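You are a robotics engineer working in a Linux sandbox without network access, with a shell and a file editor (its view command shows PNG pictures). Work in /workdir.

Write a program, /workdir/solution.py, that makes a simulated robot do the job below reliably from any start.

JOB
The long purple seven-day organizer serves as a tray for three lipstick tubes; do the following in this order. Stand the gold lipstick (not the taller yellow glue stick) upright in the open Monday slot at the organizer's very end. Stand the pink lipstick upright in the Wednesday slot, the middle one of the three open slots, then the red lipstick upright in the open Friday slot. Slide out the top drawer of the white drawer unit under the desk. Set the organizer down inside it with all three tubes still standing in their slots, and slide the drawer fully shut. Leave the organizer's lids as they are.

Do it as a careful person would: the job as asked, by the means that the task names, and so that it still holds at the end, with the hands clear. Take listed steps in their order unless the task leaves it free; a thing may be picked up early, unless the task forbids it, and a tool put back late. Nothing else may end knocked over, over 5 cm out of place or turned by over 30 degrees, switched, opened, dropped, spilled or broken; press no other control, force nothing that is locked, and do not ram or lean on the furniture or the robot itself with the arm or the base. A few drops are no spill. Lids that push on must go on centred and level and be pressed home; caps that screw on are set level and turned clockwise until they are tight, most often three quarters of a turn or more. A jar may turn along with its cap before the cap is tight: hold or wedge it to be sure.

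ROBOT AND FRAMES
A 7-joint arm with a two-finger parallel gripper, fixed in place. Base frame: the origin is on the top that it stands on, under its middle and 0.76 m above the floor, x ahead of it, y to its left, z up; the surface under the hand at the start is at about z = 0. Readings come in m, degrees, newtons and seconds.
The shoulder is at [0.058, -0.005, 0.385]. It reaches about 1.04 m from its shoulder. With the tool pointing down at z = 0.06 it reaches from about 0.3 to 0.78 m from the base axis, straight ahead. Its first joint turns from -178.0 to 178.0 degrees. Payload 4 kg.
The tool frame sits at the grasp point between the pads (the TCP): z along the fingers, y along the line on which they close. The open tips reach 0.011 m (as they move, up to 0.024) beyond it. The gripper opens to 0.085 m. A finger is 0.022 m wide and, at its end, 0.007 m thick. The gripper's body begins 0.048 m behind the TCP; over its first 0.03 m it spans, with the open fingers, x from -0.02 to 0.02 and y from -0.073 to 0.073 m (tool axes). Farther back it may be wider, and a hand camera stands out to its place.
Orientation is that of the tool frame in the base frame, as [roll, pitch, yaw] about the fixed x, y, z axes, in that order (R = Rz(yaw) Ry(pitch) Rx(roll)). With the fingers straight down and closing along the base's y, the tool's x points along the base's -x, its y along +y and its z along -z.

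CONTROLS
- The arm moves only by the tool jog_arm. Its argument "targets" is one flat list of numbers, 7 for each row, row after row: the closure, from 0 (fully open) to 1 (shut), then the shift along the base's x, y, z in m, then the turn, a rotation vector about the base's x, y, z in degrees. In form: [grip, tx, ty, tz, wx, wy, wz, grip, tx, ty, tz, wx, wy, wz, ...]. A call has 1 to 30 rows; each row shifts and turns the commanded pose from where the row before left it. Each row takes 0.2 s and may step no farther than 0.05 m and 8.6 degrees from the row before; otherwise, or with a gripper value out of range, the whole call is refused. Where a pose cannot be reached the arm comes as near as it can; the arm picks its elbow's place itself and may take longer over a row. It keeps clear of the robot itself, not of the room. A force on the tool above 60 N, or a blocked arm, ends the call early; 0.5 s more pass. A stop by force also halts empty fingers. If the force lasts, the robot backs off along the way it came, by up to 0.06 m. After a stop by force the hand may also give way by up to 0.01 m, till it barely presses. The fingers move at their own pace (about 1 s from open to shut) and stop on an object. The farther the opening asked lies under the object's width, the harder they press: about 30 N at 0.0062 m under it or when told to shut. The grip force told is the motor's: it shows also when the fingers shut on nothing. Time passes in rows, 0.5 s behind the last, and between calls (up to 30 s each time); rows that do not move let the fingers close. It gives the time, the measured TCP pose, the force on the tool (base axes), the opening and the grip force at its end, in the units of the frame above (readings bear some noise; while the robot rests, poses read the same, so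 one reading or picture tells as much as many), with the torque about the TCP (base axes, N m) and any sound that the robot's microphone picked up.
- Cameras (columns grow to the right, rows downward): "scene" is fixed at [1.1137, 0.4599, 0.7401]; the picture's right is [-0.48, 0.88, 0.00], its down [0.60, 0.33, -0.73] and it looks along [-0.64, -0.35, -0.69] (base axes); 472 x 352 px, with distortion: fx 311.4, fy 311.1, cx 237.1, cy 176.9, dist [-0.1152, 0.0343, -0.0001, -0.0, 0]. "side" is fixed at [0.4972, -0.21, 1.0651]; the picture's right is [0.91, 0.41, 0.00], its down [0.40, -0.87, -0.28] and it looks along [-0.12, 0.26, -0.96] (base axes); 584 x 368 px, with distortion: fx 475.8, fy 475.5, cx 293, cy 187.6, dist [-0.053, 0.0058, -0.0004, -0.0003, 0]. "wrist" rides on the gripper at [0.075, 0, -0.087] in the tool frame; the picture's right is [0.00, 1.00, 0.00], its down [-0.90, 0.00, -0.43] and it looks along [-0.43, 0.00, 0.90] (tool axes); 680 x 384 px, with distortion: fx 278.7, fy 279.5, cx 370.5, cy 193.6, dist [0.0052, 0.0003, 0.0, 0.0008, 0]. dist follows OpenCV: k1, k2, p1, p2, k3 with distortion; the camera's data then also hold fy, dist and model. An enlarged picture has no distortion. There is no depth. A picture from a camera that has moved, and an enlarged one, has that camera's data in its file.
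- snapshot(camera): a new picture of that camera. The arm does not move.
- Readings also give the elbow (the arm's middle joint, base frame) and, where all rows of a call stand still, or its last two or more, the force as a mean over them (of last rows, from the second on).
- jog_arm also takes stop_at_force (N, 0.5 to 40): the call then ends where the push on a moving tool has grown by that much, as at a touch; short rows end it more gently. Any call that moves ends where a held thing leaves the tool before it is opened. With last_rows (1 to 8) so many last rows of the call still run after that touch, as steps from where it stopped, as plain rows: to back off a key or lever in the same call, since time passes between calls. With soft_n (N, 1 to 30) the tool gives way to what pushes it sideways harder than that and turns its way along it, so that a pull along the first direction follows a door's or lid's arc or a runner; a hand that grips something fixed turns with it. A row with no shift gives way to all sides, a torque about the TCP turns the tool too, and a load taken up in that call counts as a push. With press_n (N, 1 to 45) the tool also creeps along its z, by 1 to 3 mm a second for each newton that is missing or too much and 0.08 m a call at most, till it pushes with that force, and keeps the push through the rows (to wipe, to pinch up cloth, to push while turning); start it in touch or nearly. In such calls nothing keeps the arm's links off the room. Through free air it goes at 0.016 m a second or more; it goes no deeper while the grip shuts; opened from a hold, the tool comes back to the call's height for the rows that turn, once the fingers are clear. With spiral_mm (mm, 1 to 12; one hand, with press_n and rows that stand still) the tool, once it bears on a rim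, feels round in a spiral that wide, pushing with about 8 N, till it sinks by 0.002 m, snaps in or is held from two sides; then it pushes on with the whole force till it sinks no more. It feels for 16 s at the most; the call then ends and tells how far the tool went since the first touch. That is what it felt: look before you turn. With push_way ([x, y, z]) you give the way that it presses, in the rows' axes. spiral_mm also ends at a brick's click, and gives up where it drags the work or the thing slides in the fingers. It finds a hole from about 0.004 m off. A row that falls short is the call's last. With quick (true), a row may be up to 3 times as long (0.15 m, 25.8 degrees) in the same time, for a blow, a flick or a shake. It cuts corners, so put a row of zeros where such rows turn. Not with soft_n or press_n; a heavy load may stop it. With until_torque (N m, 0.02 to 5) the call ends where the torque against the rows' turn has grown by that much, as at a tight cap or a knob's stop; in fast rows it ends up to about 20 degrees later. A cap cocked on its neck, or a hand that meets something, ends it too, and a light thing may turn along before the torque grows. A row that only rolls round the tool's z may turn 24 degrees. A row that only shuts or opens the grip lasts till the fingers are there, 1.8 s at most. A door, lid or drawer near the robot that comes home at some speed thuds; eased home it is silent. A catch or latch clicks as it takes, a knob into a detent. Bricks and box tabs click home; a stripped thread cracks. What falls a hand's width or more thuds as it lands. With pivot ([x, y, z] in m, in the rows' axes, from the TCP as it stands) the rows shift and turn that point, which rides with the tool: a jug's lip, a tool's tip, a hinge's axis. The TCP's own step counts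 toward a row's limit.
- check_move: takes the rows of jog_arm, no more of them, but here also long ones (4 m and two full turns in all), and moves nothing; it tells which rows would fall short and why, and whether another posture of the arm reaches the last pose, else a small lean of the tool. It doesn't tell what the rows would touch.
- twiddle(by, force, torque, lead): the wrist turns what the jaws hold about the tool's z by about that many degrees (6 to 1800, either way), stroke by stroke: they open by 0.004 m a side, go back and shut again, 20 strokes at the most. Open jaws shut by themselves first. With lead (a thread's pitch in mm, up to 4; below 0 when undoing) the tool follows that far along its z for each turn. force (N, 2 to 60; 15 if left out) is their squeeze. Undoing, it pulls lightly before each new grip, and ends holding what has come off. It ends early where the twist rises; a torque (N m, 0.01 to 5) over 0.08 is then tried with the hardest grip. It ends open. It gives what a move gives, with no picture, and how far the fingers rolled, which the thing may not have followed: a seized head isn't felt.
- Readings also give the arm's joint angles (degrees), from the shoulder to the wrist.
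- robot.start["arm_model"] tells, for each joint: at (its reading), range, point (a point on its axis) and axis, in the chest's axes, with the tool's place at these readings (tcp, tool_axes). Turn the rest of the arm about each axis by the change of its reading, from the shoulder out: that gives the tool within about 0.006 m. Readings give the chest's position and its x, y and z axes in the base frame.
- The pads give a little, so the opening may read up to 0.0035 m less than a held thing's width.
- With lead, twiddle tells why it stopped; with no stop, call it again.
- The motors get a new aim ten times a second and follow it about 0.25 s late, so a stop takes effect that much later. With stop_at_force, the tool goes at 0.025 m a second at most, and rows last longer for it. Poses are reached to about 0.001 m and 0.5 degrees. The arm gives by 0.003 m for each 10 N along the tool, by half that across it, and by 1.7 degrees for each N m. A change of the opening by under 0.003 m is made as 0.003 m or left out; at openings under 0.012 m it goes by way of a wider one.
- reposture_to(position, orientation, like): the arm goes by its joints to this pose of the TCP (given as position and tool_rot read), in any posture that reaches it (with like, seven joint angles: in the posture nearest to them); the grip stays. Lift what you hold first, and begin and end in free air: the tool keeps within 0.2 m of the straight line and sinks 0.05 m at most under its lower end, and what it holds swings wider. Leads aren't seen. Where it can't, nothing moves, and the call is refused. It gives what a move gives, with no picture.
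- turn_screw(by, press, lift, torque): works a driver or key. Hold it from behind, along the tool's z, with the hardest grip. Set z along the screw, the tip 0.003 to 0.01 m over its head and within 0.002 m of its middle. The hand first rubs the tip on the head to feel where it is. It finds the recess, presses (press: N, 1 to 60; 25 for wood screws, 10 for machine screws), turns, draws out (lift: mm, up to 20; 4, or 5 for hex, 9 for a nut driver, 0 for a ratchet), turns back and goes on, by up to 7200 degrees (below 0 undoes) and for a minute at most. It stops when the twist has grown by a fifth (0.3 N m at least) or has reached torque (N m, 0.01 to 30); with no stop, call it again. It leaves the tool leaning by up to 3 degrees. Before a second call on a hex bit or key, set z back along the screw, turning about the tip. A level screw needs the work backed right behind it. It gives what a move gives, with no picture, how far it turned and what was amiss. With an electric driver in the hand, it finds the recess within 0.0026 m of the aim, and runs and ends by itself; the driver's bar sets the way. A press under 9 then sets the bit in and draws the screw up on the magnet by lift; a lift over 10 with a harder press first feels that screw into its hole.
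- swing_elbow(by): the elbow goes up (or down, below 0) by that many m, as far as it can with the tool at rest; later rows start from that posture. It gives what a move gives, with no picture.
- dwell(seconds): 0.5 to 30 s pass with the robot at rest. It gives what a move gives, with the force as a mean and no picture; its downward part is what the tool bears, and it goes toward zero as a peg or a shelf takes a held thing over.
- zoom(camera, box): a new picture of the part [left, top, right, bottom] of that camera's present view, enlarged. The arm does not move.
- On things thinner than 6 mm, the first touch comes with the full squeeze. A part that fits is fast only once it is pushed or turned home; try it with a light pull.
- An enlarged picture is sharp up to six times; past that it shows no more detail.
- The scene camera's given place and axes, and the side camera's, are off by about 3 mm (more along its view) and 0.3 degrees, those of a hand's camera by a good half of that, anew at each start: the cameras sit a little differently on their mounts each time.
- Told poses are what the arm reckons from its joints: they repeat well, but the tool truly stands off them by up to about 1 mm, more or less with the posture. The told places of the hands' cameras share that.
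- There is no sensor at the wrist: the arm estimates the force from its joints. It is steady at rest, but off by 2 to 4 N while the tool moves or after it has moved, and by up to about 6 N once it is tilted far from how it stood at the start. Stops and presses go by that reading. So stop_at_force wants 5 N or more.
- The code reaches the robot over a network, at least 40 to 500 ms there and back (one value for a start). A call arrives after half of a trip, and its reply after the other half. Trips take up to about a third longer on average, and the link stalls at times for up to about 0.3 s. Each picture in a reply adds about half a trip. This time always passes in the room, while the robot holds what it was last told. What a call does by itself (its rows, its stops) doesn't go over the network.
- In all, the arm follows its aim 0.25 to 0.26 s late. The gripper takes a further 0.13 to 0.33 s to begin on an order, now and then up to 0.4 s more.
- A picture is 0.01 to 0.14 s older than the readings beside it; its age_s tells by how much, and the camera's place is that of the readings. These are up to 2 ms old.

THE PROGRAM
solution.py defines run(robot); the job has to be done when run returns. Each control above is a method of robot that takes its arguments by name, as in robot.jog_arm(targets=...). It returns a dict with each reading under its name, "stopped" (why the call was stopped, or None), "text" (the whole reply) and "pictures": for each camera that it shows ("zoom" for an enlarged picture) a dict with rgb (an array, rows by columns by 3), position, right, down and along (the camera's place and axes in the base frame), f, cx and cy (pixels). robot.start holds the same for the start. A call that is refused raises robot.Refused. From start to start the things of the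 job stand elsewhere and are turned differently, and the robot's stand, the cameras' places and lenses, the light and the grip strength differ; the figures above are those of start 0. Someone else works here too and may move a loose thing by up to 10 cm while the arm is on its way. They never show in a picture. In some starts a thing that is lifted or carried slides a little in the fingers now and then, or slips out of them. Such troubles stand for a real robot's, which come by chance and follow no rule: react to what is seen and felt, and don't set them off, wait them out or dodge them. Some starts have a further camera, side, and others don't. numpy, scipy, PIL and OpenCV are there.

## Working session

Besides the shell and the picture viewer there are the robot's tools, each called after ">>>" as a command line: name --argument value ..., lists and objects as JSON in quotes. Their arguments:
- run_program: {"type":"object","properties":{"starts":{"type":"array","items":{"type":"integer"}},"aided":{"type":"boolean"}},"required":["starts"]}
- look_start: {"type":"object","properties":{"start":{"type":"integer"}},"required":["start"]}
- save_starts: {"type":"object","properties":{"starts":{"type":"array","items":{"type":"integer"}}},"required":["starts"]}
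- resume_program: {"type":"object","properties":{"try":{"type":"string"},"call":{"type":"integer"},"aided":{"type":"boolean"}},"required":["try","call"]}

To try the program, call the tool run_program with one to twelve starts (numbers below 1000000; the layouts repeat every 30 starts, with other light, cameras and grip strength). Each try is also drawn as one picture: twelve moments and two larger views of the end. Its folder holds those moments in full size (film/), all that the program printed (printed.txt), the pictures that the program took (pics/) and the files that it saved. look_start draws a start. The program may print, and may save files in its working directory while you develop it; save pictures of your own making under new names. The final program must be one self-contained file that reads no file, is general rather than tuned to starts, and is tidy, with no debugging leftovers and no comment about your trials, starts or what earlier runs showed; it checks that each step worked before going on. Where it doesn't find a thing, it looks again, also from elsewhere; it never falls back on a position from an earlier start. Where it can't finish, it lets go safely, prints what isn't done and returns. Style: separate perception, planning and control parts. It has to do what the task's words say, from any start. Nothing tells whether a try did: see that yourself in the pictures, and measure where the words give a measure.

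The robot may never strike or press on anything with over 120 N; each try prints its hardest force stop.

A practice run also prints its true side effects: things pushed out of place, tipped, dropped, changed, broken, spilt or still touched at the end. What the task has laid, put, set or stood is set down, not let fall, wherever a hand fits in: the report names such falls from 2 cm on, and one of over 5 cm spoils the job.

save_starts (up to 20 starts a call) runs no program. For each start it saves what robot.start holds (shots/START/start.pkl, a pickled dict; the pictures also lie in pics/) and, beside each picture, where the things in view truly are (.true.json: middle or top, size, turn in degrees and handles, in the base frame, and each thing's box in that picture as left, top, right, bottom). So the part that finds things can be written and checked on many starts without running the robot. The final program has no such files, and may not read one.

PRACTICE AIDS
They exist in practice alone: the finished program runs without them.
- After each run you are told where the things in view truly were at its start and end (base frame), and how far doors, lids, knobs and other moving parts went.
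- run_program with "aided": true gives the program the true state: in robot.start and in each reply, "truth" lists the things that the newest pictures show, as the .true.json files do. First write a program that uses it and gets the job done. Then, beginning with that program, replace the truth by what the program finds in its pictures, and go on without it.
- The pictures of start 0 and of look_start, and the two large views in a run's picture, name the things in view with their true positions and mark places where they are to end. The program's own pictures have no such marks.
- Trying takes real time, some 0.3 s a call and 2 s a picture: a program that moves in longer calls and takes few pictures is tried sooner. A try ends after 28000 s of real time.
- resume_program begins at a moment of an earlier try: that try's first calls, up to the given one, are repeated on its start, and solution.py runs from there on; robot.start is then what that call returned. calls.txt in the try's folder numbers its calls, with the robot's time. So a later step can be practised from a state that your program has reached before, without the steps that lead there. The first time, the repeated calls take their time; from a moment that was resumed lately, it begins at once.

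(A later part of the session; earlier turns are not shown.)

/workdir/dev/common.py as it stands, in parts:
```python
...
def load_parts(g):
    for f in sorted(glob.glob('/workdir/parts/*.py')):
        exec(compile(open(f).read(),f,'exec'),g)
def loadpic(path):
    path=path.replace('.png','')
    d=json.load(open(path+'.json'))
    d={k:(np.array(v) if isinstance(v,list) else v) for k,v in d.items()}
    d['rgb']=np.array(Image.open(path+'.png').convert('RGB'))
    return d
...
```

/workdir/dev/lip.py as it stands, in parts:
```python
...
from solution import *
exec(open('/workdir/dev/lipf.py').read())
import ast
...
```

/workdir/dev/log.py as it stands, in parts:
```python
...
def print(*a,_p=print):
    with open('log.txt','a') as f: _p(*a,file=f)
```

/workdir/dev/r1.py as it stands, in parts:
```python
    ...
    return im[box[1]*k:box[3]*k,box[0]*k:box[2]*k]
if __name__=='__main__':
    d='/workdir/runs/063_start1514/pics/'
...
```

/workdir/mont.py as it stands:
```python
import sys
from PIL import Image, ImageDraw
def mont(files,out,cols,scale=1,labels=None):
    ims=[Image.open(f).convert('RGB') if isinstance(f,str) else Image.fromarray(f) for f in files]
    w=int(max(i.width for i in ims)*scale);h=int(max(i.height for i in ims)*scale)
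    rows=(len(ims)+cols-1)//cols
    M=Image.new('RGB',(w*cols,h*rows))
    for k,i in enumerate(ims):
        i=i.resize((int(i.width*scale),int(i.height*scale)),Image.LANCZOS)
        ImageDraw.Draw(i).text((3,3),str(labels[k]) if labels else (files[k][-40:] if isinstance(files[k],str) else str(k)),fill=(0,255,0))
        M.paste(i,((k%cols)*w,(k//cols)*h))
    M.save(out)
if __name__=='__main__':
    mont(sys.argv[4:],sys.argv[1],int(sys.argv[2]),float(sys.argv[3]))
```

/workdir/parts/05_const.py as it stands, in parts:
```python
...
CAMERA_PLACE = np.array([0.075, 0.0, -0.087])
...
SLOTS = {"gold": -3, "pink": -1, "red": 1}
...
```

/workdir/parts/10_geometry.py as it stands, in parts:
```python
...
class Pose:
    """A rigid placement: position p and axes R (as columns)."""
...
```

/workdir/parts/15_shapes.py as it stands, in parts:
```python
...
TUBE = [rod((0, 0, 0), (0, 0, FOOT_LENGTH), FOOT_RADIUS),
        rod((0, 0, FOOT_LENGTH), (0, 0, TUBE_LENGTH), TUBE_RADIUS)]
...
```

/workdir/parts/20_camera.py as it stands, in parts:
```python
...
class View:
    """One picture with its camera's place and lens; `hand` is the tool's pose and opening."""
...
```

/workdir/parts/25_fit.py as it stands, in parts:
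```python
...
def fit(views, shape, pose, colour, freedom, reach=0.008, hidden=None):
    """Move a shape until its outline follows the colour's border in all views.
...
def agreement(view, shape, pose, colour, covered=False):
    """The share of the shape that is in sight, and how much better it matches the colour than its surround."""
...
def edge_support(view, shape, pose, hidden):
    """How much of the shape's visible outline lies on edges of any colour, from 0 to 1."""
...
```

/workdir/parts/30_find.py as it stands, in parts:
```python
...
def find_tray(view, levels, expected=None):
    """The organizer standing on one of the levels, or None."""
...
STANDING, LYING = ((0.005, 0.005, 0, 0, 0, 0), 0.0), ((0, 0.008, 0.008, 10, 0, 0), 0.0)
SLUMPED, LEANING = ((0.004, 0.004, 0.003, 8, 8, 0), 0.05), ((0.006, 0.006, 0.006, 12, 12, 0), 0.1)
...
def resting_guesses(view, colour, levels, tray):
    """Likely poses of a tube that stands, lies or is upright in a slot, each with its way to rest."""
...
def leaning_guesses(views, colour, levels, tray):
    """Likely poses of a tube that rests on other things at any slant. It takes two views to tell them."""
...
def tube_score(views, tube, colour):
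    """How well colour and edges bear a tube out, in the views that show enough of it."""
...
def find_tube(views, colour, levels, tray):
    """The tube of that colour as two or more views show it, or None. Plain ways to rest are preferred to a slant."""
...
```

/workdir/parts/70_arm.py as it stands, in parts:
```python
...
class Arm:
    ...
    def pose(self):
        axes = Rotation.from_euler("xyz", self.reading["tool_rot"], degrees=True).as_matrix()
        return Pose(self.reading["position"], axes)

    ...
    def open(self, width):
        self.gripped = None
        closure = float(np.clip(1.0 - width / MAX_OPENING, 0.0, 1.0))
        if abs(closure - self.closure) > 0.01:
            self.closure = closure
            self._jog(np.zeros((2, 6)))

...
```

```bash
cd /workdir && sed -n 100,150p solution.py; sed -n 236,300p solution.py; sed -n 367,416p solution.py; sed -n 514,604p solution.py; grep -n -A42 "^class Eye" solution.py; cat dev/common.py; cat runs/069_start2126/pics/024_zoom.json; cat runs/069_start2126/pics/023_wrist.json
```

```text
class Pose:
    """A rigid placement: position p and axes R (as columns)."""

    def __init__(self, p, R=None):
        self.p = np.array(p, float)
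        self.R = np.eye(3) if R is None else np.array(R, float)

    def __matmul__(self, other):
        return Pose(self.apply(other.p), self.R @ other.R)

    def apply(self, points):
        return np.asarray(points, float) @ self.R.T + self.p

    def local(self, points):
        return (np.asarray(points, float) - self.p) @ self.R

    def inverse(self):
        return Pose(-self.p @ self.R, self.R.T)

    def shifted(self, shift):
        return Pose(self.p + shift, self.R)

    def nudged(self, change):
        """Shifted and turned in its own axes by (x, y, z, and a rotation vector in degrees)."""
        return self @ Pose(change[:3], Rotation.from_rotvec(np.radians(change[3:])).as_matrix())

    def toward(self, other, share):
        step = Rotation.from_rotvec(share * rotvec(other.R @ self.R.T)).as_matrix()
        return Pose(self.p + share * (other.p - self.p), step @ self.R)

    def gap(self, other):
        """Distance (m) and angle (degrees) to another pose."""
        return (float(np.linalg.norm(other.p - self.p)),
                float(np.degrees(np.linalg.norm(rotvec(other.R @ self.R.T)))))

    @property
    def yaw(self):
        return bearing(self.R[:, 0])

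    @property
    def roll(self):
        """For a tool pose: the yaw as the arm's last joint feels it."""
        return wrap(self.yaw - bearing(self.p))

    @property
    def tilt(self):
        return angle_between(self.R[:, 2], UP)


class View:
    """One picture with its camera's place and lens; `hand` is the tool's pose and opening."""

    def __init__(self, picture, hand=None):
        self.rgb = np.asarray(picture["rgb"], np.float32)
        self.height, self.width = self.rgb.shape[:2]
        axes = np.column_stack([picture["right"], picture["down"], picture["along"]])
        self.pose = Pose(picture["position"], Rotation.from_matrix(axes).as_matrix())
        self.focal = np.array([picture["f"], picture.get("fy", picture["f"])], float)
        self.centre = np.array([picture["cx"], picture["cy"]], float) - 0.5
        self.dist = np.array(picture.get("dist", np.zeros(5)), float)
        self.maps = {}
        self.fingers = np.zeros((self.height, self.width), bool)
        if hand:
            self.fingers = self.silhouette([hand[0].apply(box(*ranges)) for ranges in finger_boxes(hand[1])])

    def _distort(self, xy):
        k1, k2, p1, p2, k3 = self.dist
        x, y = xy[..., 0], xy[..., 1]
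        r2 = np.minimum(x * x + y * y, 2.5)
        gain = 1 + r2 * (k1 + r2 * (k2 + r2 * k3))
        return np.stack([x * gain + 2 * p1 * x * y + p2 * (r2 + 2 * x * x),
                         y * gain + 2 * p2 * x * y + p1 * (r2 + 2 * y * y)], -1)

    def project(self, points):
        """Pixels (column, row) of points in the base frame; those behind the camera land far outside."""
        local = self.pose.local(points)
        xy = np.clip(local[..., :2] / np.maximum(local[..., 2:], 0.002), -12, 12)
        return self._distort(xy) * self.focal + self.centre

    def rays(self, pixels):
        seen = (np.asarray(pixels, float) - self.centre) / self.focal
        xy = seen.copy()
        for _ in range(8):
            xy += seen - self._distort(xy)
        return np.concatenate([xy, np.ones_like(xy[..., :1])], -1) @ self.pose.R.T

    def on_level(self, pixels, z):
        """Where the pixels' rays meet the level z."""
        rays = self.rays(pixels)
        return self.pose.p + rays * (z - self.pose.p[2]) / np.minimum(rays[..., 2:], -1e-3)

    def pixel_size(self, point):
        return max(self.pose.local(point)[2], 0.01) / self.focal[0]

    def rgb_at(self, pixels):
        return np.stack([sample(self.rgb[..., channel], pixels) for channel in range(3)], -1)

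    def colour(self, name):
        """How well each pixel matches a named colour, from 0 to 1."""
        if name not in self.maps:
            logs = np.log(cv2.GaussianBlur(self.rgb, (0, 0), 0.7) + 8)
            bands = [np.interp(logs[..., channel] - logs[..., 1], band, (0, 1, 1, 0))
                     for channel, band in zip((0, 2), COLOURS[name])]
            self.maps[name] = (bands[0] * bands[1]).astype(np.float32)
        return self.maps[name]

    def silhouette(self, pieces, margin=0):
        mask = np.zeros((self.height, self.width), np.uint8)
        for piece in pieces:
            hull = cv2.convexHull(self.project(piece).astype(np.float32))
            cv2.fillConvexPoly(mask, np.round(hull * 8).astype(np.int32), 1, shift=3)
        return grown(mask, margin)


def fit(views, shape, pose, colour, freedom, reach=0.008, hidden=None):
    """Move a shape until its outline follows the colour's border in all views.

    `freedom` is how far it may be off along and about each of its own axes (0 fixes that one),
    `reach` how far from the outline the border is looked for at first.
    """
    free = np.flatnonzero(freedom)
    scale = np.eye(6)[free] * np.array(freedom, float)
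    hidden = hidden or [view.fingers for view in views]
    change = np.zeros(len(free))

    for share in (1.0, 0.6, 0.3, 0.15, 0.1):
        guess, matches = pose.nudged(change @ scale), []
        for view, blind in zip(views, hidden):
            points, normals = outline(view, shape, guess)
            if len(points):
                pixels = view.project(guess.apply(points))
                span = float(np.clip(share * reach / view.pixel_size(guess.p), 2.0, 40.0))
                offsets, weights = find_edges(view, colour, pixels, normals, span, blind)
                good = weights > 0
                weights = weights[good] * np.sqrt(min(1.0, 60 / (good.sum() + 1)))
                targets = np.sum(pixels * normals, 1) + offsets
                matches.append((view, points[good], normals[good], targets[good], weights, 0.25 * span))

        def residuals(values):
            moved, parts = pose.nudged(values @ scale), [values]
            for view, points, normals, targets, weights, softness in matches:
                miss = np.sum(view.project(moved.apply(points)) * normals, 1) - targets
                parts.append(weights * np.sign(miss) * softness * np.sqrt(np.log1p((miss / softness) ** 2)) / 0.5)
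            return np.concatenate(parts)

        change = least_squares(residuals, change, max_nfev=12, xtol=1e-3).x
    return pose.nudged(change @ scale)


def agreement(view, shape, pose, colour, covered=False):
    """The share of the shape that is in sight, and how much better it matches the colour than its surround."""
    pieces = placed(shape, pose)
    mask = view.silhouette(pieces)
    inner = grown(mask, -1)
    shown = inner & ~(view.fingers | covered)
    ring = grown(mask, np.clip(0.004 / view.pixel_size(pose.p), 3, 12)) & ~grown(mask, 1) & ~view.fingers
    if shown.sum() < 8 or not ring.any():
        return 0.0, 0.0
    in_frame = sample(np.ones_like(mask), view.project(np.vstack(pieces))).mean()
    match = view.colour(colour)
    return in_frame * shown.sum() / inner.sum(), match[shown].mean() - match[ring].mean()


def edge_support(view, shape, pose, hidden):
def tube_pose(middle, axis):
    return Pose(middle - axis * TUBE_LENGTH / 2, axes_along(axis))


def tube_middle(tube):
    return tube.apply([0, 0, TUBE_LENGTH / 2])


def tube_votes(view, colour, middles, axes):
    """For many guesses at once: how much more of the colour is inside their outline than around it."""
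    rays = middles - view.pose.p
    rays /= np.linalg.norm(rays, axis=1, keepdims=True)
    side = np.cross(axes, rays) + 1e-9
    side /= np.linalg.norm(side, axis=1, keepdims=True)
    past_end = np.cross(rays, side) * (np.abs(np.sum(axes * rays, 1, keepdims=True)) + 0.6) * TUBE_RADIUS
    stations = [middles + share * TUBE_LENGTH * axes for share in np.linspace(-0.45, 0.45, 6)]
    inner = [p + k * TUBE_RADIUS * side for p in stations for k in (-0.55, 0, 0.55)]
    outer = [p + k * TUBE_RADIUS * side for p in stations for k in (-1.6, 1.6)]
    outer += [middles + k * (TUBE_LENGTH / 2 * axes + past_end) for k in (-1, 1, -1, 1)]
    match = np.where(view.fingers, 0.3, view.colour(colour))
    inside, outside = (sample(match, view.project(np.array(points)), 0.3).mean(0) for points in (inner, outer))
    return inside - outside


def best_tube_guesses(views, colour, middles, axes, count):
    """The few best of many tube poses, given as arrays of middles and axes that broadcast together."""
    middles, axes = (array.reshape(-1, 3) for array in np.broadcast_arrays(middles, axes))
    scores, guesses = np.mean([tube_votes(view, colour, middles, axes) for view in views], 0), []
    while len(guesses) < count and scores.max(initial=0.0) > 0.3:
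        k = int(np.argmax(scores))
        guesses.append(tube_pose(middles[k], axes[k]))
        scores[np.linalg.norm(middles - middles[k], axis=1) < 0.02] = 0
    return guesses


def colour_seeds(view, colour):
    seeds = np.argwhere(grown(view.colour(colour) > 0.5, -1) & ~view.fingers)[:, ::-1]
    return seeds[::len(seeds) // 1500 + 1]


def resting_guesses(view, colour, levels, tray):
    """Likely poses of a tube that stands, lies or is upright in a slot, each with its way to rest."""
    seeds, guesses = colour_seeds(view, colour), []
    flat = [[heading(angle)] for angle in range(0, 180, 15)]
    for level in levels:
        stand = best_tube_guesses([view], colour, view.on_level(seeds, level + TUBE_LENGTH / 2), UP, 3)
        lie = best_tube_guesses([view], colour, view.on_level(seeds, level + TUBE_RADIUS), flat, 2)
        guesses += [(guess, STANDING) for guess in stand] + [(guess, LYING) for guess in lie]
    if tray:
        middles = np.array([slot_floor(tray, day) + TUBE_LENGTH / 2 * UP for day in SLOTS.values()])
        guesses += [(guess, STANDING) for guess in best_tube_guesses([view], colour, middles, UP, 1)]
    return guesses


def leaning_guesses(views, colour, levels, tray):
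    """Likely poses of a tube that rests on other things at any slant. It takes two views to tell them."""
    heights = [level + height for level in levels for height in np.arange(0.012, 0.045, 0.006)]
    middles = np.vstack([view.on_level(colour_seeds(view, colour), z) for view in views for z in heights])
    middles = middles[sum(sample(view.colour(colour), view.project(middles)) for view in views) > len(views) - 0.5]
    middles = np.unique(np.round(middles / 0.006), axis=0) * 0.006
    axes = np.array([[turn(heading(way), tilt) @ UP] for tilt in (22, 44, 66, 88) for way in range(0, 360, 20)])
    middles = middles[::len(middles) // 600 + 1]
    guesses = [(guess, LEANING) for guess in best_tube_guesses(views, colour, middles, axes, 2)]
    if tray:
        axes = np.array([[turn(heading(way), tilt) @ UP] for tilt in range(20, 60, 6) for way in range(0, 360, 10)])
        mouths = tray.apply([[day * PITCH, 0, TRAY_HEIGHT] for day in SLOTS.values()])
        guesses += [(guess, SLUMPED) for guess in best_tube_guesses(views, colour, mouths + 0.023 * axes, axes, 1)]
    return guesses


def tube_score(views, tube, colour):
    """How well colour and edges bear a tube out, in the views that show enough of it."""
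    scores = []
    for view in views:
        share, match = agreement(view, TUBE, tube, colour, covered=view.colour("purple") > 0.5)
        if share > 0.45:
            scores.append(0.6 * match + 0.4 * edge_support(view, TUBE, tube, view.fingers))
    return sum(scores) / max(len(scores), min(len(views), 1.25))


def tube_in_slot(view, tray, colour):
    """The tube if it stands upright in its slot, else None. Its sides may mirror the organizer's colour."""
    guess = Pose(slot_floor(tray, SLOTS[colour]), tray.R)
    for reach in (0.008, 0.003):
        guess = fit([view], TUBE, guess, colour, (0.003, 0.005, 0, 0, 0, 0), reach)
    share, purple = agreement(view, TUBE, guess, "purple")
    whole, top = (edge_support(view, shape, guess, view.fingers) for shape in (TUBE, TUBE_TOP))
    upright = share > 0.6 and purple < 0.05 and whole > 0.72 and top > 0.77
    return guess if upright and foot_in_slot(tray, colour, guess) else None


1279:class Eye:
1280-    """Takes pictures, and corrects the place of the hand's camera once that has been measured."""
1281-
1282-    def __init__(self, robot, arm):
1283-        self.robot, self.arm = robot, arm
1284-        self.offset = np.zeros(3)
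1285-        self.calibrated = False
1286-
1287-    def _from_hand(self, reply):
1288-        (picture,), tool = reply["pictures"].values(), self.arm.pose
1289-        return View(dict(picture, position=picture["position"] - tool.R @ self.offset), (tool, self.arm.width))
1290-
1291-    def look(self):
1292-        return self._from_hand(self.robot.snapshot(camera="wrist"))
1293-
1294-    def zoom(self, view, point, size):
1295-        """An enlarged picture of `size` metres around a point of the present view."""
1296-        half = min(size / view.pixel_size(point) / 2, view.height / 2 - 1)
1297-        u, v = np.clip(view.project(point), half, [view.width - half - 1, view.height - half - 1])
1298-        corners = [int(pixel) for pixel in (u - half, v - half, u + half, v + half)]
1299-        return self._from_hand(self.robot.zoom(camera="wrist", box=corners))
1300-
1301-    def fixed_views(self):
1302-        for camera in sorted(self.robot.start["pictures"].keys() - {"wrist"}):
1303-            yield View(self.robot.snapshot(camera=camera)["pictures"][camera])
1304-
1305-
1306-# ------------------------------------------------------------------ control: the job
1307-
1308-HAND_OVER, WIDE_OPEN = 0.145, 0.3
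1309-MOST_LID_REPAIRS = 4
1310-
1311-
1312-class Job:
1313-    """The steps of the job. Each one checks its result and raises Trouble where it has gone wrong."""
1314-
1315-    def __init__(self, robot):
1316-        self.arm = Arm(robot)
1317-        self.eye = Eye(robot, self.arm)
1318-        self.world = World()
1319-        self.done, self.lid_ajar, self.lid_repairs = False, False, 0
1320-
1321-    # -- getting about
import glob,json,pickle,sys,os
import numpy as np
from PIL import Image
sys.path.insert(0,'/workdir')
from mont import mont
def load_parts(g):
    for f in sorted(glob.glob('/workdir/parts/*.py')):
        exec(compile(open(f).read(),f,'exec'),g)
def loadpic(path):
    path=path.replace('.png','')
    d=json.load(open(path+'.json'))
    d={k:(np.array(v) if isinstance(v,list) else v) for k,v in d.items()}
    d['rgb']=np.array(Image.open(path+'.png').convert('RGB'))
    return d
def start(s): return pickle.load(open(f'/workdir/shots/{s}/start.pkl','rb'))
def truth(s):
    T={}
    for f in glob.glob(f'/workdir/shots/{s}/pics/*.true.json'):
        for t in json.load(open(f))['things']:
            T.setdefault(t['name'],[])
            if t.get('centre',t.get('top')) not in [u.get('centre',u.get('top')) for u in T[t['name']]]: T[t['name']].append(t)
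    return T
def onplane(p,uv,n,d):
    r=p['along']+p['right']*(uv[0]-p['cx'])/p['f']+p['down']*(uv[1]-p['cy'])/p['f']
    n=np.array(n,float); return p['position']+r*(d-n@p['position'])/(n@r)
np.set_printoptions(precision=4,suppress=True,linewidth=160)
def layout(s):
    """true desk frame (origin under handle centre at y=0), organizer xy/yaw, lipsticks"""
    T=truth(s%30); s=s%30
    o=T['pill organizer'][0]
    out=np.array([0,1.,0]) if s not in (17,21) else np.array([-1,1.,0])/2**.5
    along=np.cross(out,[0,0,1.])
    ref={'gold':(-0.275,-0.05),'pink':(-0.115,-0.06),'red':(-0.295,0.04)}
    ls=[np.array(t['centre'])*[1,1,0] for t in T['lipstick']]
    best=None
    for n,(x,y) in ref.items():
        org=ls[0]-x*along-y*out
        P={m:org+a*along+b*out for m,(a,b) in ref.items()}
        e=sum(min(np.linalg.norm(l-p) for p in P.values()) for l in ls)
        if best is None or e<best[0]: best=(e,org,P)
    return dict(origin=best[1],out=out,along=along,tubes=best[2],org=o['centre'],yaw=o['yaw'],handle=best[1]+0.14*out+[0,0,-0.138])
{"position": [0.4794, 0.0775, 0.2414], "right": [0.5823, -0.813, 0.0006], "down": [-0.7358, -0.5266, 0.4257], "along": [-0.3457, -0.2483, -0.9049], "f": 644.6, "cx": 341.2, "cy": 289.3, "age_s": 0.028}{"position": [0.4793, 0.0774, 0.2412], "right": [0.5822, -0.8131, 0.0004], "down": [-0.7357, -0.5266, 0.4259], "along": [-0.3461, -0.2483, -0.9048], "f": 278.7, "cx": 370.5, "cy": 193.6, "fy": 279.5, "dist": [0.0052, 0.0003, 0.0, 0.0008, 0], "model": "radial", "age_s": 0.041}
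```

```bash
cd /workdir && for d in runs/06[3789]_start* runs/05[0-9]_start*; do n=$(head -40 $d/calls.txt | grep -c zoom); t=$(grep -c zoom $d/calls.txt); r=$(grep -c reposture $d/calls.txt); echo "$(basename $d) early_zoom=$n zoom=$t repost=$r calls=$(wc -l < $d/calls.txt)"; done | column -c 200; cat dev/t31.py | head -40
```

```text
from t23 import *
w=state('028_start18',146); w.seated={}; w.loose['gold']=Pose([.528,-.011,0]); print(w.tray.p,w.tray.yaw,list(w.loose))
c='pink'; t=w.loose[c]; print(t.tilt,w.tray.local(t.p),w.tray.local(t.apply([0,0,.075])),len(tube_grips(w,c)))
room=w.room(c); R=[]
parts={'tray':w.tray.apply(TRAY_POINTS),**{k:v.apply(TUBE_POINTS) for k,v in w.tubes().items() if k!=c}}
for place in GRIP_PLACES:
  for angle,swing in itertools.product(range(0,360,15),(0,15,-15,30,-30,45,-45,60,-60,75,-75)):
    tool=tube_grip(room,t,angle,swing,place)
    if abs(tool.R[2,1])>0.4 or tool.tilt<135: continue
    B=hand_boxes(0.029); g={k:min(Room._gaps(x,B,P).min(initial=.03) for x in descent(tool)) for k,P in parts.items()}
    g['shut']=Room._gaps(tool,hand_boxes(.0216),room.solid).min(initial=.03)
    R.append((round(float(min(g.values()))*1e3,1),place,angle,swing,round(180-tool.tilt),round(float(tool.R[2,1]),2),round(float(strain(tool)),1),round(tool.roll)))
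R=[r for r in R if np.isfinite(r[6])]
print(len(R)); [print('  ',r) for r in sorted(R,key=lambda r:-r[0])[:30]]
t0=time.time(); G=tube_grips(w,c); print(time.time()-t0)
for tool,op in G[:6]:
    g=tool.inverse()@t; print(op,180-tool.tilt,tool.roll,180-g.tilt,g.apply([0,0,.075]),is_firm_grip(g),room.risk(descent(tool),hand_boxes(op)))bash: column: command not found
```

```bash
cd /workdir && for d in runs/06[3789]_start* runs/05[0-9]_start*; do n=$(head -40 $d/calls.txt | grep -c zoom); t=$(grep -c zoom $d/calls.txt); r=$(grep -c reposture $d/calls.txt); echo -n "$(basename $d | sed s/_start/:/) z$n/$t r$r c$(wc -l < $d/calls.txt); "; done; echo; grep -n "STANDING\b.*=\|LYING\b.*=\|LEANING\b.*=\|SLUMPED\b.*=" solution.py; sed -n 505,513p solution.py; sed -n 978,990p solution.py; grep -n "CAMERA" solution.py | head; ls runs/069_start2126; sed -n 416,427p solution.py; sed -n 12,50p solution.py
```

```text
063:1501 z0/0 r2 c205; 063:1503 z0/0 r5 c267; 063:1504 z0/0 r2 c204; 063:1505 z0/0 r2 c205; 063:1507 z0/0 r2 c207; 063:1509 z0/0 r2 c204; 063:1510 z0/0 r3 c230; 063:1511 z0/0 r2 c205; 063:1513 z0/0 r2 c205; 063:1514 z0/20 r20 c540; 063:1516 z0/0 r2 c205; 063:1518 z0/0 r2 c229; 067:1800 z0/0 r2 c205; 067:1806 z0/0 r2 c204; 067:1812 z0/0 r2 c205; 067:1814 z0/0 r2 c207; 067:1817 z0/0 r2 c205; 067:1819 z0/2 r2 c214; 067:1821 z0/0 r2 c204; 067:1822 z0/0 r2 c204; 067:1824 z0/0 r2 c204; 067:1825 z0/0 r2 c205; 067:1827 z0/0 r2 c203; 067:1829 z0/0 r2 c206; 068:2101 z0/0 r2 c205; 068:2102 z0/0 r2 c207; 068:2103 z0/0 r2 c205; 068:2104 z0/0 r2 c204; 068:2105 z0/2 r2 c214; 068:2107 z0/0 r2 c206; 068:2108 z0/0 r2 c204; 068:2109 z0/0 r2 c204; 068:2110 z0/0 r2 c204; 068:2111 z0/0 r2 c207; 068:2113 z0/0 r2 c205; 068:2115 z0/0 r2 c203; 069:2116 z0/0 r2 c204; 069:2118 z0/0 r2 c205; 069:2120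 z0/0 r3 c217; 069:2123 z0/0 r3 c233; 069:2126 z2/2 r3 c239; 069:2128 z0/0 r3 c232; 050:906 z0/0 r2 c237; 051:906 z0/0 r2 c243; 052:617 z0/0 r5 c289; 053:906 z0/0 r2 c242; 054:1200 z0/0 r2 c205; 054:1202 z0/0 r2 c205; 054:1206 z0/0 r2 c206; 054:1208 z0/0 r2 c204; 054:1212 z0/0 r2 c205; 054:1215 z0/0 r2 c204; 054:1217 z0/0 r2 c205; 054:1220 z0/0 r2 c206; 054:1221 z0/8 r2 c243; 054:1223 z0/0 r2 c205; 054:1226 z0/0 r3 c219; 054:1228 z0/0 r2 c204; 055:615 z0/0 r2 c204; 055:617 z0/0 r2 c205; 055:620 z0/0 r2 c206; 055:906 z0/0 r22 c488; 055:912 z0/0 r2 c207; 056:906 z0/0 r2 c166; 057:906 z0/0 r2 c169; 058:906 z0/0 r2 c188; 059:906 z0/0 r2 c223; 
510:STANDING, LYING = ((0.005, 0.005, 0, 0, 0, 0), 0.0), ((0, 0.008, 0.008, 10, 0, 0), 0.0)
511:SLUMPED, LEANING = ((0.004, 0.004, 0.003, 8, 8, 0), 0.05), ((0.006, 0.006, 0.006, 12, 12, 0), 0.1)


# ------------------------------------------------------------------ perception: the tubes

# The ways in which a tube may rest: the freedom that it has then, and how unlikely that way is.
STANDING, LYING = ((0.005, 0.005, 0, 0, 0, 0), 0.0), ((0, 0.008, 0.008, 10, 0, 0), 0.0)
SLUMPED, LEANING = ((0.004, 0.004, 0.003, 8, 8, 0), 0.05), ((0.006, 0.006, 0.006, 12, 12, 0), 0.1)


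def camera_at(eye, yaw, lean=0.0):
    """The tool pose that puts the hand's camera at a point."""
    axes = tool_axes(yaw, lean)
    return Pose(eye - axes @ CAMERA_PLACE, axes)


def lookouts(focus):
    """Tool poses high over the desk, far enough apart to tell depth."""
    way, radius = bearing(focus), np.clip(np.hypot(*focus[:2]), 0.55, 0.7)
    return [camera_at((radius + ahead) * heading(way) + aside * heading(way + 90) + 0.45 * UP, way, 20.0)
            for ahead, aside in ((-0.04, 0.1), (-0.06, -0.1), (-0.24, 0.0))]


16:CAMERA_PLACE = np.array([0.075, 0.0, -0.087])
981:    return Pose(eye - axes @ CAMERA_PLACE, axes)
calls.txt
film
film.png
pics
printed.txt
solution.py
def edge_support(view, shape, pose, hidden):
    """How much of the shape's visible outline lies on edges of any colour, from 0 to 1."""
    points, normals = outline(view, shape, pose, spacing=2.0)
    lines = view.project(pose.apply(points))[:, None] + np.arange(-2.5, 2.6)[:, None] * normals[:, None]
    lines = lines[sample(hidden, lines, outside=1.0).max(1) < 0.01]
    logs = np.log(view.rgb_at(lines) + 20)
    contrast = np.linalg.norm(logs[:, 3:] - logs[:, :-3], axis=-1).max(1)
    return float(np.clip((contrast - 0.08) / 0.15, 0, 1).sum() / max(len(lines), 0.4 * len(points), 1))


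# ------------------------------------------------------------------ perception: the organizer


# ------------------------------------------------------------------ the robot and the things (metres, degrees)

MAX_OPENING, FINGER_WIDTH = 0.085, 0.022
CAMERA_PLACE = np.array([0.075, 0.0, -0.087])
SHOULDER_OUT, SHOULDER_Z, WRIST_TO_TCP = 0.058, 0.385, 0.31
WRIST_NEAREST, WRIST_FARTHEST = 0.26, 0.725
FLOOR_Z = -0.76

TUBE_LENGTH, TUBE_RADIUS = 0.075, 0.0108
FOOT_LENGTH, FOOT_RADIUS = 0.029, 0.0103

# Organizer frame: origin under its middle, x from Monday to Sunday, y toward the hinges.
TRAY_HALF_LENGTH, TRAY_HALF_WIDTH, TRAY_HEIGHT = 0.108, 0.02, 0.02
PITCH, SLOT_FLOOR = 0.031, 0.004
HINGE_Z, LID_LENGTH, LID_WIDTH, LID_OPEN = 0.021, 0.046, 0.0293, 125.0
SLOTS = {"gold": -3, "pink": -1, "red": 1}
THURSDAY = 0

# Handle frame: origin in the middle of the bar, x along it, y the way the drawer slides out.
HANDLE_SPAN, HANDLE_RADIUS, HANDLE_STANDOFF, HANDLE_BEND = 0.12, 0.005, 0.034, 0.011
FRONT_THICKNESS, RIM_Z, DRAWER_FLOOR_Z, DRAWER_HALF_WIDTH = 0.0255, 0.074, -0.068, 0.235

# Soft bands of log(red / green) and log(blue / green): zero, full, full, zero.
COLOURS = {
    "purple": ((0.22, 0.32, 0.75, 0.9), (0.12, 0.28, 1.0, 1.2)),
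    "pink": ((0.18, 0.26, 0.56, 0.68), (-0.27, -0.15, 0.18, 0.3)),
    "red": ((0.5, 0.68, 9.0, 10.0), (-0.62, -0.46, 0.35, 0.5)),
    "gold": ((0.0, 0.08, 0.48, 0.58), (-1.25, -1.05, -0.64, -0.48)),
    "brass": ((0.05, 0.12, 0.55, 0.7), (-2.5, -2.0, -0.58, -0.38)),
    "wood": ((0.05, 0.1, 0.4, 0.48), (-0.62, -0.52, -0.22, -0.14)),
    "white": ((-0.12, -0.06, 0.15, 0.21), (-0.32, -0.24, 0.08, 0.15)),
}


# ------------------------------------------------------------------ geometry

UP = np.array([0.0, 0.0, 1.0])
```

```bash
cd /workdir && cat > dev/u1.py <<'E'
import sys; sys.path.insert(0,'/workdir/dev')
from common import *
load_parts(globals())
R_CAM=np.column_stack([[0,1,0],[-0.90,0,-0.43],[-0.43,0,0.90]]); R_CAM=Rotation.from_matrix(R_CAM).as_matrix()
def wview(path,width=0.02):
    p=loadpic(path); v=View(p)
    R=v.pose.R@R_CAM.T; tool=Pose(v.pose.p-R@CAMERA_PLACE,R)
    return View(p,(tool,width))
def explain(views,colour,tray,levels=[0.0]):
    guesses=[g for v in views for g in resting_guesses(v,colour,levels,tray)]
    guesses=sorted(guesses,key=lambda g:-tube_score(views,g[0],colour))[:6]
    guesses+=leaning_guesses(views,colour,levels,tray)
    names={STANDING:'stand',LYING:'lie',SLUMPED:'slump',LEANING:'lean'}
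    for g,w in guesses:
        p=fit(views,TUBE,g,colour,w[0],reach=0.006)
        print('  ',names[w],p.p,'tilt %.1f'%p.tilt,'score %.3f'%(tube_score(views,p,colour)-w[1]),[(round(float(a),2),round(float(b),2),round(edge_support(v,TUBE,p,v.fingers),2)) for v in views for a,b in [agreement(v,TUBE,p,colour)]])
if __name__=='__main__':
    d='runs/069_start2126/pics/'
    V=[wview(d+n+'_wrist') for n in ('011','013','016')]
    tray=next(filter(None,(find_tray(v,[0.0]) for v in V))); print(tray.p,tray.yaw)
    for c in SLOTS:
        t=find_tube(V,c,[0.0],tray); print(c,t.p,t.tilt); explain(V,c,tray)
    Z=[wview(d+n+'_zoom') for n in ('024','028')]
    t=find_tube(Z,'red',[0.0],tray); print('zoom',t.p,t.tilt); explain(Z,'red',tray)
    t=fit(Z,TUBE,t,'red',(0.003,0.003,0.003,5,5,0),reach=0.003); print('free',t.p,t.tilt)
    from PIL import Image
    ims=[Image.open(d+n+'.png').convert('RGB') for n in ('011_wrist','013_wrist','016_wrist','024_zoom','028_zoom')]
    W=Image.new('RGB',(1360,768+0))
    W.paste(ims[0],(0,0));W.paste(ims[1],(680,0));W.paste(ims[2],(0,384));W.paste(ims[3].resize((340,340)),(680,384));W.paste(ims[4].resize((340,340)),(1020,384));W.save('/tmp/u1.png')
E
python3 dev/u1.py
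```

```text
[ 0.6144  0.0684 -0.0008] -30.143168400147243
gold [ 0.4406 -0.0499 -0.    ] 0.0
   stand [ 0.4406 -0.0499 -0.    ] tilt 0.0 score 0.935 [(0.63, 0.94, 1.0), (1.0, 0.88, 0.99), (1.0, 0.93, 0.9)]
   stand [ 0.4406 -0.0499 -0.    ] tilt 0.0 score 0.935 [(0.63, 0.94, 1.0), (1.0, 0.88, 0.99), (1.0, 0.93, 0.9)]
   lie [ 0.4097 -0.1077  0.0108] tilt 90.0 score 0.462 [(0.56, 0.86, 0.86), (0.68, 0.2, 0.58), (1.0, 0.14, 0.24)]
   stand [ 0.4406 -0.0498 -0.    ] tilt 0.0 score 0.934 [(0.62, 0.94, 1.0), (1.0, 0.88, 0.99), (1.0, 0.93, 0.9)]
   stand [ 0.5357 -0.1256 -0.    ] tilt 0.0 score 0.400 [(1.0, 0.19, 0.86), (1.0, 0.28, 0.72), (1.0, 0.07, 0.6)]
   stand [ 0.5357 -0.1256 -0.    ] tilt 0.0 score 0.400 [(1.0, 0.19, 0.86), (1.0, 0.29, 0.72), (1.0, 0.07, 0.6)]
   lean [ 0.5363 -0.1508 -0.0217] tilt 28.1 score 0.499 [(1.0, 0.53, 0.96), (1.0, 0.29, 0.67), (1.0, 0.47, 0.92)]
   lean [ 0.4337 -0.0503 -0.0263] tilt 11.9 score 0.548 [(0.99, 0.6, 0.76), (1.0, 0.4, 0.76), (1.0, 0.76, 0.72)]
pink [ 0.6006 -0.0592 -0.    ] 0.0
   stand [ 0.6006 -0.0592 -0.    ] tilt 0.0 score 0.989 [(1.0, 1.0, 1.0), (1.0, 0.96, 1.0), (0.83, 1.0, 0.99)]
   stand [ 0.6006 -0.0592 -0.    ] tilt 0.0 score 0.989 [(1.0, 1.0, 1.0), (1.0, 0.96, 1.0), (0.83, 1.0, 0.99)]
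   stand [ 0.6006 -0.0592 -0.    ] tilt 0.0 score 0.988 [(1.0, 1.0, 1.0), (1.0, 0.96, 1.0), (0.83, 1.0, 0.99)]
   lie [ 0.6589 -0.0888  0.0108] tilt 90.0 score 0.595 [(1.0, 0.16, 0.64), (1.0, 0.34, 0.61), (0.49, 0.98, 0.99)]
   stand [ 0.6006 -0.0592 -0.    ] tilt 0.0 score 0.989 [(1.0, 1.0, 1.0), (1.0, 0.96, 1.0), (0.83, 1.0, 0.99)]
   lie [ 0.6488 -0.084   0.0108] tilt 90.0 score 0.501 [(1.0, 0.17, 0.54), (1.0, 0.35, 0.41), (0.75, 0.8, 0.81)]
   lean [ 0.6139 -0.0651 -0.0193] tilt 13.8 score 0.671 [(1.0, 0.4, 0.59), (1.0, 0.9, 1.0), (0.95, 0.87, 0.94)]
   lean [ 0.6103 -0.0653  0.0011] tilt 9.8 score 0.713 [(1.0, 0.65, 0.75), (1.0, 0.88, 0.98), (0.83, 0.77, 0.93)]
red [ 0.4337  0.04   -0.0065] 9.470180320512716
   stand [ 0.4252  0.0396 -0.    ] tilt 0.0 score 0.652 [(0.11, 0.16, 0.26), (0.16, 0.1, 0.33), (1.0, 0.8, 0.84)]
   lie [ 0.624  -0.3522  0.0108] tilt 90.0 score 0.484 [(0.0, 0.0, 0.0), (1.0, 0.19, 0.72), (0.75, 0.36, 0.87)]
   lie [ 0.6218 -0.3357  0.0108] tilt 90.0 score 0.447 [(0.0, 0.0, 0.0), (1.0, 0.3, 0.63), (0.75, 0.39, 0.56)]
   lie [ 0.606  -0.3362  0.0108] tilt 90.0 score 0.403 [(0.0, 0.0, 0.0), (1.0, 0.31, 0.58), (0.75, 0.3, 0.53)]
   stand [ 0.2884 -0.2554 -0.    ] tilt 0.0 score 0.286 [(0.0, 0.0, 0.0), (0.0, 0.0, 0.0), (1.0, 0.22, 0.57)]
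   stand [ 0.2757 -0.2772 -0.    ] tilt 0.0 score 0.214 [(0.0, 0.0, 0.0), (0.0, 0.0, 0.0), (1.0, 0.14, 0.46)]
   lean [ 0.4337  0.04   -0.0065] tilt 9.5 score 0.700 [(0.22, 0.07, 0.26), (0.19, 0.07, 0.31), (1.0, 1.0, 1.0)]
zoom [0.42   0.0397 0.    ] 0.0
   stand [0.4199 0.0397 0.    ] tilt 0.0 score 0.709 [(1.0, 0.82, 0.67), (1.0, 0.45, 0.97)]
   lie [0.3657 0.0065 0.0108] tilt 90.0 score 0.287 [(1.0, 0.44, 0.41), (1.0, 0.11, 0.21)]
   stand [0.42   0.0397 0.    ] tilt 0.0 score 0.709 [(1.0, 0.82, 0.68), (1.0, 0.45, 0.97)]
   lie [0.3906 0.0216 0.0108] tilt 90.0 score 0.228 [(1.0, 0.34, 0.35), (1.0, 0.09, 0.14)]
   lie [0.3545 0.0533 0.0108] tilt 90.0 score 0.232 [(1.0, 0.12, 0.14), (0.96, 0.32, 0.37)]
   lie [0.3839 0.0466 0.0108] tilt 90.0 score 0.203 [(1.0, 0.1, 0.13), (1.0, 0.27, 0.33)]
   lean [0.395  0.0366 0.0002] tilt 20.3 score 0.394 [(1.0, 0.7, 0.63), (1.0, 0.2, 0.49)]
   lean [ 0.3889  0.0464 -0.0376] tilt 26.3 score 0.264 [(1.0, 0.21, 0.36), (1.0, 0.35, 0.62)]
free [ 0.4201  0.0399 -0.0043] 0.5108584535671212
```

View /tmp/u1.png

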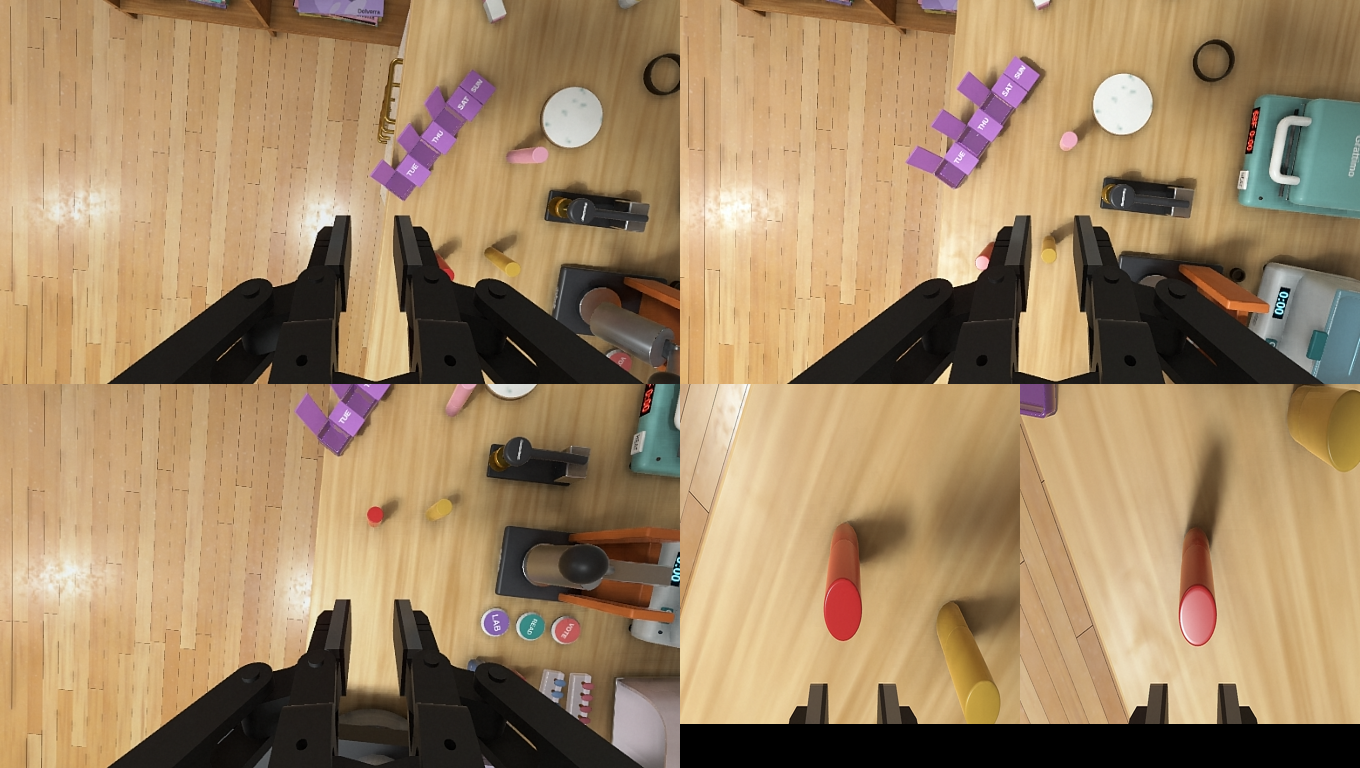

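```bash
cd /workdir && python3 - <<'E'
import glob
from PIL import Image, ImageDraw
ab={'jog_arm':'j','snapshot':'S','check_move':'c','reposture_to':'[R]','zoom':'[Z]','dwell':'d','swing_elbow':'e'}
for r in ('069_start2116','069_start2120','069_start2123','069_start2128','067_start1819','068_start2105'):
    L=[l.split() for l in open(f'runs/{r}/calls.txt')]
    print(r,''.join(ab[l[3]] if l[3] not in('reposture_to','zoom') else f"[{l[3][0].upper()}{l[0]}]" for l in L))
for r in ('069_start2123','069_start2128'):
    fs=sorted(glob.glob(f'runs/{r}/pics/*_wrist.png'))[3:39]
    ims=[Image.open(f).convert('RGB').resize((283,160)) for f in fs]
    W=Image.new('RGB',(283*6,160*((len(ims)+5)//6)))
    for i,(f,t) in enumerate(zip(fs,ims)):
        ImageDraw.Draw(t).text((4,4),f.split('/')[-1][:3],fill=(0,0,255)); W.paste(t,(283*(i%6),160*(i//6)))
    W.save(f'/tmp/w{r[-4:]}.png')
E
```

```text
069_start2116 Sjjj[R5]jjjSjSjSSScjjScjScjjjSjjjjScjjSjSjjSjjjSjcjjScjjjSjjjjScjjSjSjjSjjjSjcjjScjjjSjjjjScjjSjSjjSjjjSjcjjSjjSjjSjjjjjjjjjjjjjjSjjjjjjjjjjjjjjSjSjjjj[R149]cjjSjcjjSjjjjSjjSjjjcjjSjjjjjjjjjjjjjjSjjjjjjjjjjjjjjjS
069_start2120 Sjjj[R5]jjjSjSjSSjjj[R18]jjSjSjSSScjjScjScjjjSjjjjScjjjSjSjjSjjjSjcjjScjjjSjjjjScjjSjSjjSjjjSjcjjScjjjSjjjjScjjSjSjjSjjjSjcjjSjjSjjSjjjjjjjjjjjjjjSjjjjjjjjjjjjjjSjSjjjj[R162]cjjSjcjjSjjjjSjjSjjjcjjSjjjjjjjjjjjjjjSjjjjjjjjjjjjjjjS
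069_start2123 Sjjj[R5]jjjSjSjSSScjjScjScjjjjSjjjjScjjjSjSjjSjjjSjcjjScjjjSjjjjScjjSjSjjSjjjSjcjjScjjjSjjjjScjjSjjjjjSjjjjj[R106]cjjjSjjjjScjjjSjSjjSjjjSjcjjSjjSjjSjjjjjjjjjjjjjjSjjjjjjjjjjjjjjSjSjjjj[R178]cjjSjcjjSjjjjSjjSjjjcjjSjjjjjjjjjjjjjjSjjjjjjjjjjjjjjjS
069_start2128 Sjjj[R5]jjjSjSjSSScjjScjScjjjjSjjjjScjjjSjSjjSjjjSjcjjScjjjSjjjjScjjSjjjjjSjjjjj[R78]cjjjSjjjjScjjSjSjjSjjjSjcjjScjjjSjjjjScjjSjSjjSjjjSjcjjSjjSjjSjjjjjjjjjjjjjjSjjjjjjjjjjjjjjSjSjjjj[R177]cjjSjcjjSjjjjSjjSjjjcjjSjjjjjjjjjjjjjjSjjjjjjjjjjjjjjjS
067_start1819 Sjjj[R5]jjjSjSjSSScjjScjScjjjSjjjjScjjSjSjjSjjjSjcjjScjjjSjjjjScjjSjSjjSjjjSjcjjScjjjSjjjjScjjjSjSjjSjjjSjcjjSjjSjjSjjjjjjjjjjjjjjSjjjjjjjjjjjjjjSjSjjjj[R150]cjjScjjS[Z159]cjS[Z163]jcjjSjjjjSjjSjjjcjjSjjjjjjjjjjjjjjSjjjjjjjjjjjjjjjS
068_start2105 Sjjj[R5]jjjSjSjSSScjjScjScjjjSjjjjScjjSjSjjSjjjSjcjjScjjjSjjjjScjjSjSjjSjjjSjcjjScjjS[Z83]cjS[Z87]cjjjSjjjjScjjjSjSjjSjjjSjcjjSjjSjjSjjjjjjjjjjjjjjSjjjjjjjjjjjjjjSjSjjjj[R159]cjjSjcjjSjjjjSjjSjjjcjjSjjjjjjjjjjjjjjSjjjjjjjjjjjjjjjS
```

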